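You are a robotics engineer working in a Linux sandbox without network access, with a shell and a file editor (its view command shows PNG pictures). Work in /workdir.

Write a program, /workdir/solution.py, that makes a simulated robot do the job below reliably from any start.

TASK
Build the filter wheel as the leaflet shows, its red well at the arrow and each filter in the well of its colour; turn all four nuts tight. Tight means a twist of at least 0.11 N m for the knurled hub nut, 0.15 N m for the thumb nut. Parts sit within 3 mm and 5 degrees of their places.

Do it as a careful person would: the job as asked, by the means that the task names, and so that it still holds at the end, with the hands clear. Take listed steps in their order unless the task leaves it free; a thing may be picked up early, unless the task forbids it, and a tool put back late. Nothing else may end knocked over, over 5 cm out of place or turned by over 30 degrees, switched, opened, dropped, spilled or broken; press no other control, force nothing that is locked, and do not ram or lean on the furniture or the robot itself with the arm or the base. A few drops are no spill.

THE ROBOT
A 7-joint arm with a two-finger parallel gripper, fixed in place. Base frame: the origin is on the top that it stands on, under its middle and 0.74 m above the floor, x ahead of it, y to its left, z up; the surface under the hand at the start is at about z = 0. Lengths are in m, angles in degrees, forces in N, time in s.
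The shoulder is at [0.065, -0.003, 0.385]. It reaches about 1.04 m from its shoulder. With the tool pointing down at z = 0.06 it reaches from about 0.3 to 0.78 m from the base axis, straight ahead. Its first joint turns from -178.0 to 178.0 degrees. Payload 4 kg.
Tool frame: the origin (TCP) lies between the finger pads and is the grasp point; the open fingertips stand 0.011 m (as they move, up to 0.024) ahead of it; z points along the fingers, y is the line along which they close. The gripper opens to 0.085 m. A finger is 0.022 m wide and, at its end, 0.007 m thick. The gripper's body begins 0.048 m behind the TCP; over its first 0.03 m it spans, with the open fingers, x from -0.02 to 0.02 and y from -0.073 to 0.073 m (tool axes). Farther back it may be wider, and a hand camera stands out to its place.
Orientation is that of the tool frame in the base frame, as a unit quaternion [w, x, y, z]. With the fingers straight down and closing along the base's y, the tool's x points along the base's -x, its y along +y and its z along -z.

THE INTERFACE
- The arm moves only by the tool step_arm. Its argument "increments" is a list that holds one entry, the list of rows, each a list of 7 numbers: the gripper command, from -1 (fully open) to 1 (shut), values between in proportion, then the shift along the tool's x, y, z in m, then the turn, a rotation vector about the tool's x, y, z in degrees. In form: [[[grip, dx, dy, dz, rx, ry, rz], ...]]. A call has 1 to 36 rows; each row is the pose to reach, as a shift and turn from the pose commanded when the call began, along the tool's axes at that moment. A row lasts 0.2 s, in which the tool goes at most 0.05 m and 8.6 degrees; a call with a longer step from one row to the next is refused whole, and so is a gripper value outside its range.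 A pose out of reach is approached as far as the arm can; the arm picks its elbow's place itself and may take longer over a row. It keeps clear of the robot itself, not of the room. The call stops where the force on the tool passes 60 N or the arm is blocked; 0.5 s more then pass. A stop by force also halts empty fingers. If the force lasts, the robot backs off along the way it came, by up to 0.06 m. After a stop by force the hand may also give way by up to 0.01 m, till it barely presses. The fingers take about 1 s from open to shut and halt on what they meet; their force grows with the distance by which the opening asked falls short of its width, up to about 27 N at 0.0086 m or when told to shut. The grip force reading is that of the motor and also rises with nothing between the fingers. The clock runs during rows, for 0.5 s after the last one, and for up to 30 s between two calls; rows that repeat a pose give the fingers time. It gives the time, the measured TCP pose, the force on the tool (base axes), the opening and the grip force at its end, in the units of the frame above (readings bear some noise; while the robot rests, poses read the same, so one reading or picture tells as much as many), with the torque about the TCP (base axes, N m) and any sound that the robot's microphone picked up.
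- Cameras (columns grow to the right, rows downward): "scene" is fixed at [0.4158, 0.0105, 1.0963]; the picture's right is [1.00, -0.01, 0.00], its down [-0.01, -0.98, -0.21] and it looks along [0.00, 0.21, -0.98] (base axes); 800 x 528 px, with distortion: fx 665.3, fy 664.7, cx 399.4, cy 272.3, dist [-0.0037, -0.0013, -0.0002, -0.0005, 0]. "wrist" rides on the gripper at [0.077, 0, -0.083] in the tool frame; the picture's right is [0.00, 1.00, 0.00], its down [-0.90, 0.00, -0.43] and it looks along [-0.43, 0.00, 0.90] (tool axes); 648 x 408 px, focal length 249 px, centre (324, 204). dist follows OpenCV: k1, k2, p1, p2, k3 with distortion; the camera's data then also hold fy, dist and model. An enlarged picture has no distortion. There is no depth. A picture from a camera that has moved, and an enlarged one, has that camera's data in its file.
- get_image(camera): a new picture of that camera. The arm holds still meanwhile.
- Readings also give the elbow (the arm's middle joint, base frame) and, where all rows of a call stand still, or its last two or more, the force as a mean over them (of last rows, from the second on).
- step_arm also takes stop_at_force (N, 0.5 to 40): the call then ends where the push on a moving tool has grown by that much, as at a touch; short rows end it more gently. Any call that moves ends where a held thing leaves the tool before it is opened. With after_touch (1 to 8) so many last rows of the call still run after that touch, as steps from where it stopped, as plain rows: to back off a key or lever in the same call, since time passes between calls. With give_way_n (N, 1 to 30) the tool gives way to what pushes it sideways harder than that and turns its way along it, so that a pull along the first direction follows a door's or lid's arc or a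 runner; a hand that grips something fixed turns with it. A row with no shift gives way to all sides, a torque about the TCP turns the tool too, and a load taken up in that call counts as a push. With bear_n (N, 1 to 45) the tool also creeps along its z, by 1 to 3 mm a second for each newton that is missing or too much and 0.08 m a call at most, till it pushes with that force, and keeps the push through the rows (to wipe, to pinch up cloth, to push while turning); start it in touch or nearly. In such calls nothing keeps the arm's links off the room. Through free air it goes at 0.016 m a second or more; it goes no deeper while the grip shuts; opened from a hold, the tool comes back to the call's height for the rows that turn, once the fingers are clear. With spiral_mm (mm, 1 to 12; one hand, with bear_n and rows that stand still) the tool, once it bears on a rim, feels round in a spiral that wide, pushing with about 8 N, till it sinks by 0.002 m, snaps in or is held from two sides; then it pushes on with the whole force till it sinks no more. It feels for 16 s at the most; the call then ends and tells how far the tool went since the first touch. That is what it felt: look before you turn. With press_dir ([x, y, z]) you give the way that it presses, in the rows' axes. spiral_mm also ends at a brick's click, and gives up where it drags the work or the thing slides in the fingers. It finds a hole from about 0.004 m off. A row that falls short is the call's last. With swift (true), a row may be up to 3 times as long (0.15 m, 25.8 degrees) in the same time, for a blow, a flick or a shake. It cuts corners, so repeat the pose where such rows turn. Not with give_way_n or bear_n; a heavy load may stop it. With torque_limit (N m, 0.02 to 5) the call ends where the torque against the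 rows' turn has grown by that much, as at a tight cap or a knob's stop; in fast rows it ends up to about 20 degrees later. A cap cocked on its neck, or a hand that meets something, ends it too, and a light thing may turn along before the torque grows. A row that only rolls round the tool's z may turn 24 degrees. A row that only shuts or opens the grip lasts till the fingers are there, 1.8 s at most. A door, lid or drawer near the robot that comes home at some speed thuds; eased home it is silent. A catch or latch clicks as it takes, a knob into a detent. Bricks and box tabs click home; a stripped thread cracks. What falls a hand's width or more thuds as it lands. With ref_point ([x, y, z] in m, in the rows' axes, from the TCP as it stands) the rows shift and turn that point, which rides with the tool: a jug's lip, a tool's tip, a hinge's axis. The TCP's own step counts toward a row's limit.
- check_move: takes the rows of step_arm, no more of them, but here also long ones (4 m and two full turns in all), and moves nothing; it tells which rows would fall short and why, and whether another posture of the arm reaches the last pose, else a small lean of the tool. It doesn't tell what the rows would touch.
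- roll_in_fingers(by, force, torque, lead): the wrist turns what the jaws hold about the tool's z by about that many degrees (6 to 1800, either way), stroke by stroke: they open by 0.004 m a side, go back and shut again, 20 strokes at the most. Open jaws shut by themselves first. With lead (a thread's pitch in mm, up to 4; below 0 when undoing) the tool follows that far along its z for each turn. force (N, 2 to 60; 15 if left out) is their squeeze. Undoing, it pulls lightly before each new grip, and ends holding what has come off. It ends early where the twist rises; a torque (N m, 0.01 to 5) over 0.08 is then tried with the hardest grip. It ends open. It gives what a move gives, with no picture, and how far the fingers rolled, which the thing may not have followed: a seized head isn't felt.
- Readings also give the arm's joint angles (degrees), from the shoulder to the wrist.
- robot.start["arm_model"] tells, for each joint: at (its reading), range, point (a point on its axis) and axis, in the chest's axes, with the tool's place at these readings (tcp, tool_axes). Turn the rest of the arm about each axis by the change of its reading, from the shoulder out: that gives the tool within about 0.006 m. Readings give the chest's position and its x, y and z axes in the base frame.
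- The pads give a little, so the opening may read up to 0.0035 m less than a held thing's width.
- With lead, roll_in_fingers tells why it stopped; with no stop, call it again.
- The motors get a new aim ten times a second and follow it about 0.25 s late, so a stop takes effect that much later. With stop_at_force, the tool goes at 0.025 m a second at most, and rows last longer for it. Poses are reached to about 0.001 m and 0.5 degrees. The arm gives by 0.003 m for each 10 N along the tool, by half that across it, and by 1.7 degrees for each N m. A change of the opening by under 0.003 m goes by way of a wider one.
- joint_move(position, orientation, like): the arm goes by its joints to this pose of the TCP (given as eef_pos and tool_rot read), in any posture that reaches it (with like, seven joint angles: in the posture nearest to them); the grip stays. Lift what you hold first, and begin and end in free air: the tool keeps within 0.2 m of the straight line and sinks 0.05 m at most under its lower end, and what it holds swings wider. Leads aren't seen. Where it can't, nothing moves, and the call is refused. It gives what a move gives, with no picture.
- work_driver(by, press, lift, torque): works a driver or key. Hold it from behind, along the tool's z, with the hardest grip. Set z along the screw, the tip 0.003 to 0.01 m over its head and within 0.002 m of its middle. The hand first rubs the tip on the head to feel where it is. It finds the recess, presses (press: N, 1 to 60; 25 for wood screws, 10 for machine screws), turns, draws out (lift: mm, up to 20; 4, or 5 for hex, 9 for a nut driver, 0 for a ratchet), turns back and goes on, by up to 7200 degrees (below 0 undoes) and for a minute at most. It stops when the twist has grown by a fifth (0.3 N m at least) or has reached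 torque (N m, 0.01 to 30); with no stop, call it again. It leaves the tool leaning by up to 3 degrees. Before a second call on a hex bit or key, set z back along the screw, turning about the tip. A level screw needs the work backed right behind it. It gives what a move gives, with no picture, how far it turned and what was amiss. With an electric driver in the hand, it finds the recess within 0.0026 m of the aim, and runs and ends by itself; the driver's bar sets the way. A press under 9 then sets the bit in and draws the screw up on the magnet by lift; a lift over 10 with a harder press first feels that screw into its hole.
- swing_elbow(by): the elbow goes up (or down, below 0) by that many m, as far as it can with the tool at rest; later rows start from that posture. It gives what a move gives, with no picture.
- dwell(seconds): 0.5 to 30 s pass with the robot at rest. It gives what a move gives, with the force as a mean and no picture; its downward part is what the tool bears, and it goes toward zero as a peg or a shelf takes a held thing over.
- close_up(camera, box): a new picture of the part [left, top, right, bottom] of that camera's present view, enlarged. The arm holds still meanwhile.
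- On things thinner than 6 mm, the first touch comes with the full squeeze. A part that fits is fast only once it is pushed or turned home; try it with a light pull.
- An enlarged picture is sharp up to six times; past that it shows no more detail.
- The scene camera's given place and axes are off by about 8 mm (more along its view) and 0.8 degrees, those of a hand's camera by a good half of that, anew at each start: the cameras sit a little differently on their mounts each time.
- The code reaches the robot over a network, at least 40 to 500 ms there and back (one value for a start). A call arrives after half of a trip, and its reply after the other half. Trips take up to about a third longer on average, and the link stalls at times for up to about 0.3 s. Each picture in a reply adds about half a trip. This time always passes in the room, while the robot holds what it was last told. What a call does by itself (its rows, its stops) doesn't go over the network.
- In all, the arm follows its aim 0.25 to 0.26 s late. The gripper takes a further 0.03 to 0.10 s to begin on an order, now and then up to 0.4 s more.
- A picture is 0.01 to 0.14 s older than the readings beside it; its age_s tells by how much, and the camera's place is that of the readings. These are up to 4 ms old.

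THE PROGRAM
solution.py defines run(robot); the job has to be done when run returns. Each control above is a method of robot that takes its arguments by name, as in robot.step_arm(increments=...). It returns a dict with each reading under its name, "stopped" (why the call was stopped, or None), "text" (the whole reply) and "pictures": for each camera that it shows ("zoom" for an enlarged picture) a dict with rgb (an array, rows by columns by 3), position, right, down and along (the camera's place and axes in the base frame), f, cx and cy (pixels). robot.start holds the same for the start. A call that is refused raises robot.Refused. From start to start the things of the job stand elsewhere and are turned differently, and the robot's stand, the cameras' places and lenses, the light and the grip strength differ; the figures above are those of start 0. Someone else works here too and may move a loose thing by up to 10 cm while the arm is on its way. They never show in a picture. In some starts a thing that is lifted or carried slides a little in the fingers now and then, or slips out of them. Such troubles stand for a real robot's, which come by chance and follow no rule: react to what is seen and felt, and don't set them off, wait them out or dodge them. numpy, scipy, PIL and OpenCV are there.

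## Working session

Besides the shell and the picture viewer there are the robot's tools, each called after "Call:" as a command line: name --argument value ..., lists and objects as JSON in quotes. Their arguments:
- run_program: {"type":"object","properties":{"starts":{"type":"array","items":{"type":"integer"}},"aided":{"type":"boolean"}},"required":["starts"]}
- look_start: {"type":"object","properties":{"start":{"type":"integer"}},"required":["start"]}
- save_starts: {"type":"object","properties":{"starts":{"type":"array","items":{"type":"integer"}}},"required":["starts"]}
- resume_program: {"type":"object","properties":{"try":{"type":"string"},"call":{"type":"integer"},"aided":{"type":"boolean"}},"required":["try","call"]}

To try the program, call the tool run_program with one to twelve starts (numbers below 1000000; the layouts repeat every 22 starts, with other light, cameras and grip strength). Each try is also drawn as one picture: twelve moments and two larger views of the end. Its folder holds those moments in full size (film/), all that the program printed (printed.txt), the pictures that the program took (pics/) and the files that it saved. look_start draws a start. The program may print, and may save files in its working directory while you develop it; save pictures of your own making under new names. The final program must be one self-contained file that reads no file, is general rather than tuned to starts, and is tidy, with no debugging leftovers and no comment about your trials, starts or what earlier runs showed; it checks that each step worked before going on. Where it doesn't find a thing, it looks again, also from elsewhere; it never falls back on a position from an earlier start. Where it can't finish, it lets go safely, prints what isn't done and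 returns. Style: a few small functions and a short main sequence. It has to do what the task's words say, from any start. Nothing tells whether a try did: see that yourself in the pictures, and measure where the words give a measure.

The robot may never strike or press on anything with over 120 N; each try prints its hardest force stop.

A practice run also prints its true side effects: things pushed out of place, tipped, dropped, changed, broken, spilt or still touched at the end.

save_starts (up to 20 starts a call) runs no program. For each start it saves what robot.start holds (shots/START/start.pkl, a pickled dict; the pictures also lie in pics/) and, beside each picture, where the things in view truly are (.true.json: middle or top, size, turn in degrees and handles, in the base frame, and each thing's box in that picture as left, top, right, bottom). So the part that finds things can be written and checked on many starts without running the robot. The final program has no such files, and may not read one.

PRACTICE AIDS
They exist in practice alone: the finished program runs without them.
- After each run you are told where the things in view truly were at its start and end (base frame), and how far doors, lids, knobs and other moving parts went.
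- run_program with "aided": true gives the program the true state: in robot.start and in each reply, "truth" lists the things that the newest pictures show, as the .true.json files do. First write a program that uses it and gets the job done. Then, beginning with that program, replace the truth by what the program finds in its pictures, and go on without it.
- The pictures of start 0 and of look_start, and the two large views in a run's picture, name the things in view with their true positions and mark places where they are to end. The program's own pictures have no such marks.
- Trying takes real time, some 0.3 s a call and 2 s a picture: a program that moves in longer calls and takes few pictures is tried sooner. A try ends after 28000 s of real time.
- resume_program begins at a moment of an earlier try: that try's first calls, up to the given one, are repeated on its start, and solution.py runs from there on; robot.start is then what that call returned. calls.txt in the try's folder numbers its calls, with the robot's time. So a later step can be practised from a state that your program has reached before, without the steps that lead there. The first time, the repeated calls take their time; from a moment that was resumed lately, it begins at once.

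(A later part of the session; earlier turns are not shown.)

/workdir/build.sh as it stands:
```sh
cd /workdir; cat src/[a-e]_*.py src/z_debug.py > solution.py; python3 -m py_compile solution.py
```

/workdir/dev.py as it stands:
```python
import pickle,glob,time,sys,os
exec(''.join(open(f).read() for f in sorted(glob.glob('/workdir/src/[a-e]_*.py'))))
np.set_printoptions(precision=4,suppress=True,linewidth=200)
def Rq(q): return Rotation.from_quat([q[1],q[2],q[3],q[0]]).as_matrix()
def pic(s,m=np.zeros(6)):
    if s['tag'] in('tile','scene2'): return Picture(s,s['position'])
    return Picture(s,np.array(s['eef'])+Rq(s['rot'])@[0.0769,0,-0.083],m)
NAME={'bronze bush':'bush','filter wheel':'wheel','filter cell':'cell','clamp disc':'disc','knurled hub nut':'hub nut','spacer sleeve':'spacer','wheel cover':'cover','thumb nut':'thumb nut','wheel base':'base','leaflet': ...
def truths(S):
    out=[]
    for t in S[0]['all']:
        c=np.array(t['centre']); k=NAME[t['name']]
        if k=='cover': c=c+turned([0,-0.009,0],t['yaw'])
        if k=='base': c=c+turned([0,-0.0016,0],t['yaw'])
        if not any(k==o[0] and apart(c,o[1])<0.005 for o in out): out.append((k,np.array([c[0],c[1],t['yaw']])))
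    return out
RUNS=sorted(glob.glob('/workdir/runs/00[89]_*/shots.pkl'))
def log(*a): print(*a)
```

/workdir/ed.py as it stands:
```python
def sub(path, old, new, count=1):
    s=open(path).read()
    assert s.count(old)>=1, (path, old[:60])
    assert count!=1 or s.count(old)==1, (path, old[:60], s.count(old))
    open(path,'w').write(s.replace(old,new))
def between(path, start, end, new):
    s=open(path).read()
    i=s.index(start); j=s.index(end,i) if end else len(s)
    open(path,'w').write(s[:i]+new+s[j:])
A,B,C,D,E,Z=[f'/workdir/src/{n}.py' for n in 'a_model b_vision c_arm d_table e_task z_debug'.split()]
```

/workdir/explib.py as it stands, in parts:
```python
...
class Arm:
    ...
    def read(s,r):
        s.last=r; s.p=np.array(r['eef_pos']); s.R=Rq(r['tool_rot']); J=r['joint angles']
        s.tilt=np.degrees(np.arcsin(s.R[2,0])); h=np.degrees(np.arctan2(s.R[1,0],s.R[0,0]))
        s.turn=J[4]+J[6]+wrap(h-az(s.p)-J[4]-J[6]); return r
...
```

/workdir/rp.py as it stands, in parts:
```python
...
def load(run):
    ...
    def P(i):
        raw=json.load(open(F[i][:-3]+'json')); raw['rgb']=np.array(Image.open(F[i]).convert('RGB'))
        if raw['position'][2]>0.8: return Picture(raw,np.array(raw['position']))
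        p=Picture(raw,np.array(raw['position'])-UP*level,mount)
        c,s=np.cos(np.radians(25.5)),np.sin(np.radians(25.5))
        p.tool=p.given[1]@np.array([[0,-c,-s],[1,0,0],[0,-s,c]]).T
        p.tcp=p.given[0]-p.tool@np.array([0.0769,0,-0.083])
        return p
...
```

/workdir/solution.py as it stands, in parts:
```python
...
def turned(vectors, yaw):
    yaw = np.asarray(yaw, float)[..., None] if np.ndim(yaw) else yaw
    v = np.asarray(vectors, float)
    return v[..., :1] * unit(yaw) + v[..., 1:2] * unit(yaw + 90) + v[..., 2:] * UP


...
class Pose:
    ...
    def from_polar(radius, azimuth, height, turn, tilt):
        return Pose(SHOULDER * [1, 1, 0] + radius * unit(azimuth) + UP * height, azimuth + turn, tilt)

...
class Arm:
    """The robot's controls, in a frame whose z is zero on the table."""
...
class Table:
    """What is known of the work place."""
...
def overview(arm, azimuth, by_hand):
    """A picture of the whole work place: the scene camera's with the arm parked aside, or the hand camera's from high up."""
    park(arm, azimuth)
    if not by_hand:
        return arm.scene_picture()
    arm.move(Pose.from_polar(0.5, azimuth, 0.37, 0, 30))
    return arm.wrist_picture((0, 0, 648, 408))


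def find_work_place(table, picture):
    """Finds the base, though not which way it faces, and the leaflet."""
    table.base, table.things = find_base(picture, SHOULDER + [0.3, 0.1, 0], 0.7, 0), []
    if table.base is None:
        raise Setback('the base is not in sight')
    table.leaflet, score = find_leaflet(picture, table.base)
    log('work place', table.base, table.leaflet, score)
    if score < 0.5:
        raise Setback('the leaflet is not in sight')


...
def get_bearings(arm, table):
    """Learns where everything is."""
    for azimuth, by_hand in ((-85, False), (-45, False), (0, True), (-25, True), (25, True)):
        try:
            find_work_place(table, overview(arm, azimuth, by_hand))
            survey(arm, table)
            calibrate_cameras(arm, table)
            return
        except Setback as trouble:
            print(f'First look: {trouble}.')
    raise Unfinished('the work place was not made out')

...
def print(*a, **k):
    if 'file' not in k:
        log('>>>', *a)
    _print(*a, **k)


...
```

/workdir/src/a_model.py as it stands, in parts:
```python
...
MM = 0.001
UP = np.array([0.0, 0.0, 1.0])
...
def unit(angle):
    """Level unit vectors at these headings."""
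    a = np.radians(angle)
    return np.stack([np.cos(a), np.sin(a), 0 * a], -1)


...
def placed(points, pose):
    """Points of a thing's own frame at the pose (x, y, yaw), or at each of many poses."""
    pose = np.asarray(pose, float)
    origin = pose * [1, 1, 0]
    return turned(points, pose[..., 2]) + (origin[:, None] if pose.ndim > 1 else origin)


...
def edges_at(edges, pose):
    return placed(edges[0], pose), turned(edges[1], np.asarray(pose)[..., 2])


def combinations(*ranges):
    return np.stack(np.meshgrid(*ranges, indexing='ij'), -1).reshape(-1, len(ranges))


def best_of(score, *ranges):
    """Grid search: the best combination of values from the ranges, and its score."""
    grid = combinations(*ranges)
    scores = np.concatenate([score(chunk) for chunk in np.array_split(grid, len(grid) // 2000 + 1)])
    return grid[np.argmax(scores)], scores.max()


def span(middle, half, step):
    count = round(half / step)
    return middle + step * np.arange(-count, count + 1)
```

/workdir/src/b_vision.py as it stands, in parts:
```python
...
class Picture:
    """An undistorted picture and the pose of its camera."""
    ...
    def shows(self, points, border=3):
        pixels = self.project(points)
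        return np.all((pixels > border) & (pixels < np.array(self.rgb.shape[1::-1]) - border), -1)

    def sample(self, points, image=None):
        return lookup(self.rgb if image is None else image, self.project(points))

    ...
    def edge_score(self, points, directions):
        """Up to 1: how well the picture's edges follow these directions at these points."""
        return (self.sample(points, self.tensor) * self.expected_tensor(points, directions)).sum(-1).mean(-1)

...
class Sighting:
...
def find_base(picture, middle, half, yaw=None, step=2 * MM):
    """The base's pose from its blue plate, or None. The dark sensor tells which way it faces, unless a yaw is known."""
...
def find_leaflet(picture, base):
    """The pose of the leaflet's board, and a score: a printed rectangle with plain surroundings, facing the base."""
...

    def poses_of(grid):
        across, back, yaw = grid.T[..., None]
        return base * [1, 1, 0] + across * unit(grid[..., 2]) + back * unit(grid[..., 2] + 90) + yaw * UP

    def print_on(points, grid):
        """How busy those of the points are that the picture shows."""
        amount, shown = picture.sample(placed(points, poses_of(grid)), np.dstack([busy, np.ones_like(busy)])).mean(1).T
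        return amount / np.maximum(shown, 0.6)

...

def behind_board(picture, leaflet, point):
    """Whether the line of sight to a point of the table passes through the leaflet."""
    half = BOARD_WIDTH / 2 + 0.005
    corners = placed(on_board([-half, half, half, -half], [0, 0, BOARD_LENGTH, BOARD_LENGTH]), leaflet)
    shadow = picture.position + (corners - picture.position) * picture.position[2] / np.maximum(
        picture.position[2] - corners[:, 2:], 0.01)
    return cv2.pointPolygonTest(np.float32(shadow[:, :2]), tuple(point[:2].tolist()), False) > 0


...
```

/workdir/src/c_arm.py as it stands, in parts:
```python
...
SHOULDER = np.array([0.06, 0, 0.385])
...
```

View /workdir/v/a.png

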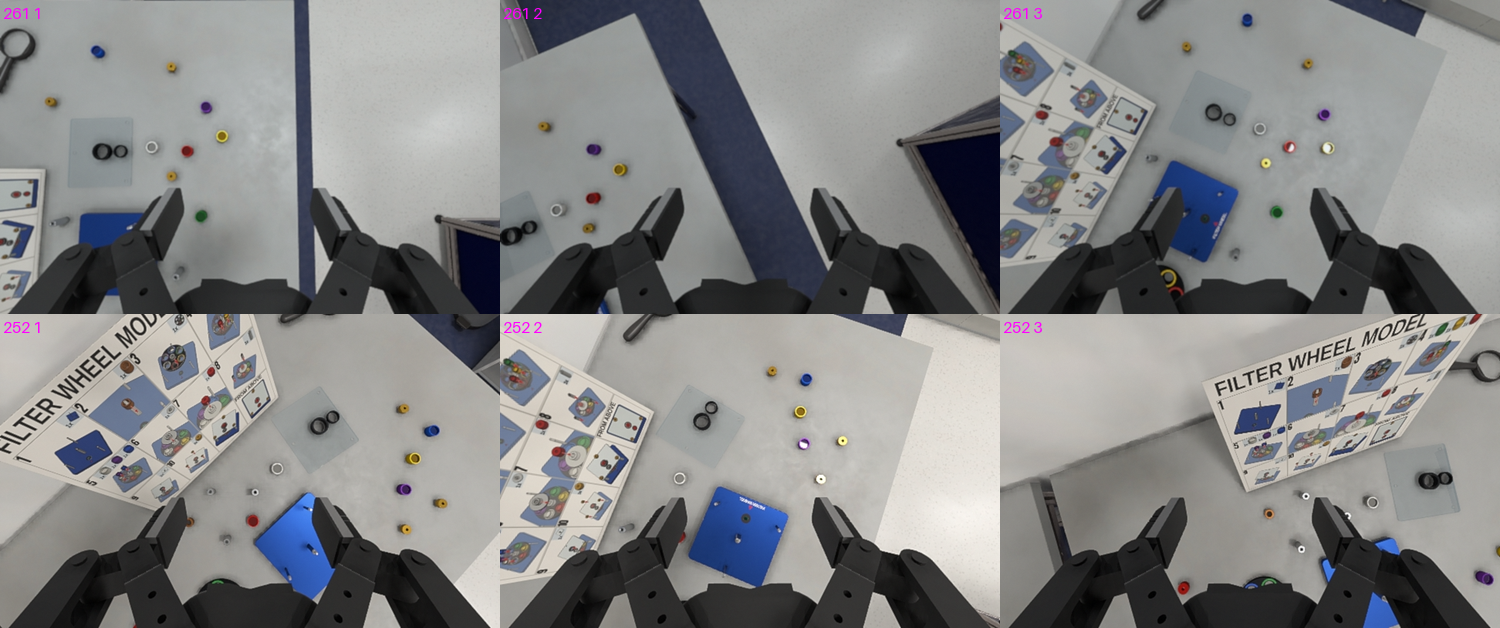

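```bash
cd /workdir && python3 - <<'E'
from ed import *
sub(D,'Pose.from_polar(0.5, azimuth, 0.37, 0, 30)','Pose.from_polar(0.42, azimuth, 0.4, 0, 12)')
sub(D,'(0, True), (-25, True), (25, True)','(-10, True), (15, True), (40, True)')
E
sh build.sh && cat > bearings.py <<'E'


def run(robot):
    arm, table = Arm(robot), Table()
    for azimuth, by_hand in ((-10, True), (15, True), (40, True)):
        try:
            find_work_place(table, overview(arm, azimuth, by_hand))
            print(azimuth, table.base, table.leaflet, arm.reply['joint angles'])
        except Setback as trouble:
            print(azimuth, trouble)
E
cat bearings.py >> solution.py
```

```text
(no output)
```

Call:
run_program --starts '[261,252]' --aided true

```text
start 261: the program ran to its end; ended at 36 s after 10 calls; force stops 0; side effects: none; picture: runs/036_start261/film.png
truly, at the start (base frame, m): wheel base middle [0.387, 0.316, 0.035], turned 0.0 degrees; bronze bush middle [0.072, 0.447, 0.006], turned 135.0 degrees; filter wheel middle [0.178, 0.298, 0.009], turned 21.0 degrees; filter cell middle [0.635, 0.156, 0.008], turned 129.0 degrees; filter cell middle [0.672, 0.069, 0.008], turned -59.0 degrees; filter cell middle [0.474, 0.118, 0.008], turned 113.0 degrees; filter cell middle [0.898, 0.397, 0.008], turned -110.0 degrees; filter cell middle [0.747, 0.11, 0.008], turned -90.0 degrees; filter cell middle [0.644, 0.243, 0.008], turned -5.0 degrees; clamp disc middle [-0.018, 0.393, 0.007], turned 92.0 degrees; spacer sleeve middle [0.464, 0.455, 0.019], turned -145.0 degrees; spacer sleeve middle [0.345, 0.167, 0.019], turned -131.0 degrees; spacer sleeve middle [0.239, 0.44, 0.019], turned -10.0 degrees; wheel cover middle [0.633, 0.378, 0.009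], turned 2.0 degrees; knurled hub nut middle [0.189, 0.468, 0.006], turned -176.0 degrees; thumb nut middle [0.855, 0.202, 0.007], turned -86.0 degrees
truly, at the end (base frame, m): wheel base middle [0.387, 0.316, 0.035], turned 0.0 degrees; bronze bush middle [0.072, 0.447, 0.006], turned 135.0 degrees; filter wheel middle [0.178, 0.298, 0.009], turned 21.0 degrees; filter cell middle [0.635, 0.156, 0.008], turned 129.0 degrees; filter cell middle [0.672, 0.069, 0.008], turned -59.0 degrees; filter cell middle [0.474, 0.118, 0.008], turned 113.0 degrees; filter cell middle [0.898, 0.397, 0.008], turned -110.0 degrees; filter cell middle [0.747, 0.11, 0.008], turned -90.0 degrees; filter cell middle [0.644, 0.243, 0.008], turned -5.0 degrees; clamp disc middle [-0.018, 0.393, 0.007], turned 92.0 degrees; spacer sleeve middle [0.464, 0.455, 0.019], turned -145.0 degrees; spacer sleeve middle [0.345, 0.167, 0.019], turned -131.0 degrees; spacer sleeve middle [0.239, 0.44, 0.019], turned -10.0 degrees; wheel cover middle [0.633, 0.378, 0.009], turned 2.0 degrees; knurled hub nut middle [0.189, 0.468, 0.006], turned -176.0 degrees; thumb nut middle [0.855, 0.202, 0.007], turned -86.0 degrees
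-10 [0.392 0.306 0.   ] [   0.315   -0.207 -180.   ] [40.0, 10.9, 60.1, 101.8, -12.9, 61.2, 13.9]
15 [0.391 0.311 0.   ] [0.382 0.507 0.   ] [58.4, 9.3, 51.4, 101.8, -10.1, 60.7, 10.9]
40 [0.389 0.315 0.   ] [0.38 0.51 0.  ] [74.7, 8.7, 40.4, 101.4, -7.5, 60.0, 7.8]

start 252: the program ran to its end; ended at 33 s after 10 calls; force stops 0; side effects: none; picture: runs/036_start252/film.png
truly, at the start (base frame, m): wheel base middle [0.433, -0.144, 0.035], turned 43.0 degrees; bronze bush middle [0.489, 0.147, 0.006], turned -174.0 degrees; filter wheel middle [0.289, 0.067, 0.009], turned -20.0 degrees; filter cell middle [0.493, -0.01, 0.008], turned -55.0 degrees; filter cell middle [0.647, -0.416, 0.008], turned -95.0 degrees; filter cell middle [0.376, -0.383, 0.008], turned 76.0 degrees; filter cell middle [0.719, -0.47, 0.008], turned 39.0 degrees; filter cell middle [0.569, -0.388, 0.008], turned -114.0 degrees; filter cell middle [0.621, -0.07, 0.008], turned 61.0 degrees; clamp disc middle [0.182, 0.201, 0.007], turned 107.0 degrees; spacer sleeve middle [0.563, -0.014, 0.019], turned -133.0 degrees; spacer sleeve middle [0.565, 0.091, 0.019], turned -48.0 degrees; spacer sleeve middle [0.449, 0.051, 0.019], turned -77.0 degrees; wheel cover middle [0.724, -0.17, 0.009], turned 34.0 degrees; knurled hub nut middle [0.242, 0.26, 0.006], turned -120.0 degrees; thumb nut middle [0.471, -0.386, 0.007], turned -34.0 degrees
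truly, at the end (base frame, m): wheel base middle [0.433, -0.144, 0.035], turned 43.0 degrees; bronze bush middle [0.489, 0.147, 0.006], turned -174.0 degrees; filter wheel middle [0.289, 0.067, 0.009], turned -20.0 degrees; filter cell middle [0.493, -0.01, 0.008], turned -55.0 degrees; filter cell middle [0.647, -0.416, 0.008], turned -95.0 degrees; filter cell middle [0.376, -0.383, 0.008], turned 76.0 degrees; filter cell middle [0.719, -0.47, 0.008], turned 39.0 degrees; filter cell middle [0.569, -0.388, 0.008], turned -114.0 degrees; filter cell middle [0.621, -0.07, 0.008], turned 61.0 degrees; clamp disc middle [0.182, 0.201, 0.007], turned 107.0 degrees; spacer sleeve middle [0.563, -0.014, 0.019], turned -133.0 degrees; spacer sleeve middle [0.565, 0.091, 0.019], turned -48.0 degrees; spacer sleeve middle [0.449, 0.051, 0.019], turned -77.0 degrees; wheel cover middle [0.724, -0.17, 0.009], turned 34.0 degrees; knurled hub nut middle [0.242, 0.26, 0.006], turned -120.0 degrees; thumb nut middle [0.471, -0.386, 0.007], turned -34.0 degrees
-10 [ 0.44  -0.142 42.709] [  0.661   0.072 -45.   ] [-22.0, 8.4, -13.4, 100.0, 2.4, 60.0, -1.9]
15 [ 0.438 -0.135 42.274] [  0.661   0.076 -45.   ] [-6.7, 9.5, -25.1, 99.8, 5.4, 59.8, -5.0]
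40 the base is not in sight
```

```bash
cd /workdir && python3 - <<'E'
from ed import *
sub(D,'(-10, True), (15, True), (40, True)','(15, True), (40, True), (-10, True)')
between(B,'    def poses_of(grid):','def behind_board','''    def print_on(points, poses):
        """How busy those of the points are that the picture shows."""
        amount, shown = picture.sample(placed(points, poses), np.dstack([busy, np.ones_like(busy)])).mean(-2).T
        return amount / np.maximum(shown, 0.6)

    def printed(poses):
        return print_on(inside, poses) - print_on(outside, poses)

    def best_near(across):
        side, back, yaw = combinations(span(across, 0.04, 0.02), span(0.3, 0.18, 0.015), np.arange(-180, 180, 5)).T
        poses = base * [1, 1, 0] + (side * unit(yaw).T + back * unit(yaw + 90).T).T + np.outer(yaw, UP)
        x, y, yaw = poses[printed(poses).argmax()]
        pose, score = best_of(lambda poses: picture.edge_score(*edges_at(outline, poses)),
                              span(x, 0.05, 3 * MM), span(y, 0.05, 3 * MM), span(yaw, 12, 1))
        log('  leaflet', pose, score, printed(pose))
        return pose, score * (printed(pose) > 0.12)

    return max(map(best_near, span(0, 0.2, 0.1)), key=lambda found: found[1])


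''')
E
cat > t11.py <<'E'
exec(open('/workdir/rp.py').read())
from multiprocessing import Pool
cv2.setNumThreads(1)
L=[]
def log(*a): L.append((round(float(a[2]),2),round(float(a[3]),2),int(a[1][2])))
def job(a):
    L.clear()
    if isinstance(a,int):
        raw=pickle.load(open(f'shots/{a}/start.pkl','rb'))['pictures']['scene']
    else:
        raw=json.load(open(a[:-3]+'json')); raw['rgb']=np.array(Image.open(a).convert('RGB'))
    p=Picture(raw,raw['position']); f=find_base(p,SHOULDER+[0.3,0.1,0],0.7,0)
    if f is None: return a,None
    l,s=find_leaflet(p,f); return a,l.round(2),sorted(set(L))[::-1][:3]
with Pool(2) as P:
    for r in P.map(job,[26,38,5,5003,5005,5026,5018,5021,5025,5009,5011,1,11,5015]+sorted(glob.glob('runs/036*/pics/*zoom.png'))): print(r)
E
time python3 t11.py
```

```text
(26, array([ 0.43,  0.53, -3.  ]), [(0.57, 0.24, -3), (0.52, 0.25, -4), (0.27, 0.12, -2)])
(38, array([ 0.41,  0.52, -1.  ]), [(0.76, 0.41, 0), (0.76, 0.4, -1), (0.58, 0.4, 3)])
(5, array([ 0.28,  0.5 , -1.  ]), [(0.84, 0.35, -1), (0.69, 0.3, -2), (0.33, -0.06, 90)])
(5003, array([ 0.33,  0.47, -1.  ]), [(0.78, 0.3, -1), (0.51, 0.27, -3), (0.33, 0.26, 3)])
(5005, array([  0.65,   0.08, -44.  ]), [(0.6, 0.19, -44), (0.19, 0.19, 20), (0.17, 0.14, -76)])
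(5026, array([  0.67,   0.07, -46.  ]), [(0.59, 0.31, -46), (0.46, 0.3, -46), (0.45, 0.31, -48)])
(5018, array([  0.55,   0.17, -43.  ]), [(0.78, 0.19, -43), (0.6, 0.2, -42), (0.46, 0.14, -43)])
(5021, array([0.27, 0.49, 0.  ]), [(0.73, 0.29, 0), (0.67, 0.29, 0), (0.43, 0.26, 3)])
(5025, array([ 0.35,  0.46, -1.  ]), [(0.75, 0.35, -1), (0.74, 0.36, -1), (0.51, 0.34, -3)])
(5009, array([  0.6 ,   0.13, -45.  ]), [(0.85, 0.45, -45), (0.84, 0.45, -45), (0.49, 0.35, -49)])
(5011, array([0.39, 0.46, 0.  ]), [(0.85, 0.36, 0), (0.84, 0.36, 0), (0.81, 0.36, 0)])
(1, array([  0.65,   0.14, -47.  ]), [(0.63, 0.32, -47), (0.61, 0.33, -46), (0.36, 0.33, -53)])
(11, array([  0.64,   0.1 , -44.  ]), [(0.75, 0.4, -44), (0.57, 0.38, -41), (0.38, 0.2, -48)])
(5015, array([0.46, 0.46, 1.  ]), [(0.83, 0.27, 1), (0.62, 0.27, 1), (0.55, 0.2, 1)])
('runs/036_start252/pics/005_zoom.png', array([  0.66,   0.07, -45.  ]), [(0.6, 0.26, -45), (0.59, 0.3, -45), (0.46, 0.27, -42)])
('runs/036_start252/pics/009_zoom.png', array([  0.66,   0.08, -45.  ]), [(0.74, 0.26, -45), (0.64, 0.24, -45), (0.61, 0.28, -45)])
('runs/036_start252/pics/013_zoom.png', None)
('runs/036_start261/pics/005_zoom.png', array([   0.18,   -0.21, -180.  ]), [(0.62, -0.0, -180), (0.51, 0.15, -180), (0.47, 0.08, 0)])
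('runs/036_start261/pics/009_zoom.png', array([0.38, 0.5 , 0.  ]), [(0.71, 0.21, 0), (0.52, 0.2, -3), (0.47, 0.16, 1)])
('runs/036_start261/pics/013_zoom.png', array([0.38, 0.51, 0.  ]), [(0.72, 0.25, 0), (0.71, 0.25, 0), (0.51, 0.21, 3)])
real	1m7.211s
user	1m58.184s
sys	0m5.179s
```

```bash
cd /workdir && python3 - <<'E'
from ed import *
sub(B,'''        side, back, yaw = combinations(span(across, 0.04, 0.02), span(0.3, 0.18, 0.015), np.arange(-180, 180, 5)).T
        poses = base * [1, 1, 0] + (side * unit(yaw).T + back * unit(yaw + 90).T).T + np.outer(yaw, UP)
        x, y, yaw = poses[printed(poses).argmax()]
''','''        grid = combinations(span(across, 0.04, 0.02), span(0.3, 0.18, 0.015), np.arange(-180, 180, 5))
        rough = base * [1, 1, 0] + turned(grid[:, None], grid[:, 2])[:, 0]
        x, y, yaw = rough[printed(rough).argmax()]
''')
sub(B,'printed(pose) > 0.12','printed(pose) > 0.15')
sub(D,'    if score < 0.5:\n','    if score < 0.55:\n')
E
sed -i 's/P.map(job,\[26.*/P.map(job,[26,38,5,5018]): print(r)/' t11.py; python3 t11.py; sh build.sh; tail -5 solution.py; mkdir -p old/src_run037; cp src/* old/src_run037/
```

```text
(26, array([ 0.43,  0.53, -3.  ]), [(0.57, 0.24, -3), (0.52, 0.25, -4), (0.27, 0.12, -2)])
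(38, array([ 0.41,  0.52, -1.  ]), [(0.76, 0.41, 0), (0.76, 0.4, -1), (0.58, 0.4, 3)])
(5, array([ 0.28,  0.5 , -1.  ]), [(0.84, 0.35, -1), (0.69, 0.3, -2), (0.33, -0.06, 90)])
(5018, array([  0.55,   0.17, -43.  ]), [(0.78, 0.19, -43), (0.6, 0.2, -42), (0.46, 0.14, -43)])

def true_state(arm, thing):
    truth = arm.reply.get('truth') or []
    near = sorted(truth, key=lambda t: apart(t['centre'], thing.pose))[:1]
    return ''.join(f"TRUE {t['name']} {t['centre']} tilt {t['tilt']} yaw {t['yaw']}" for t in near)
```

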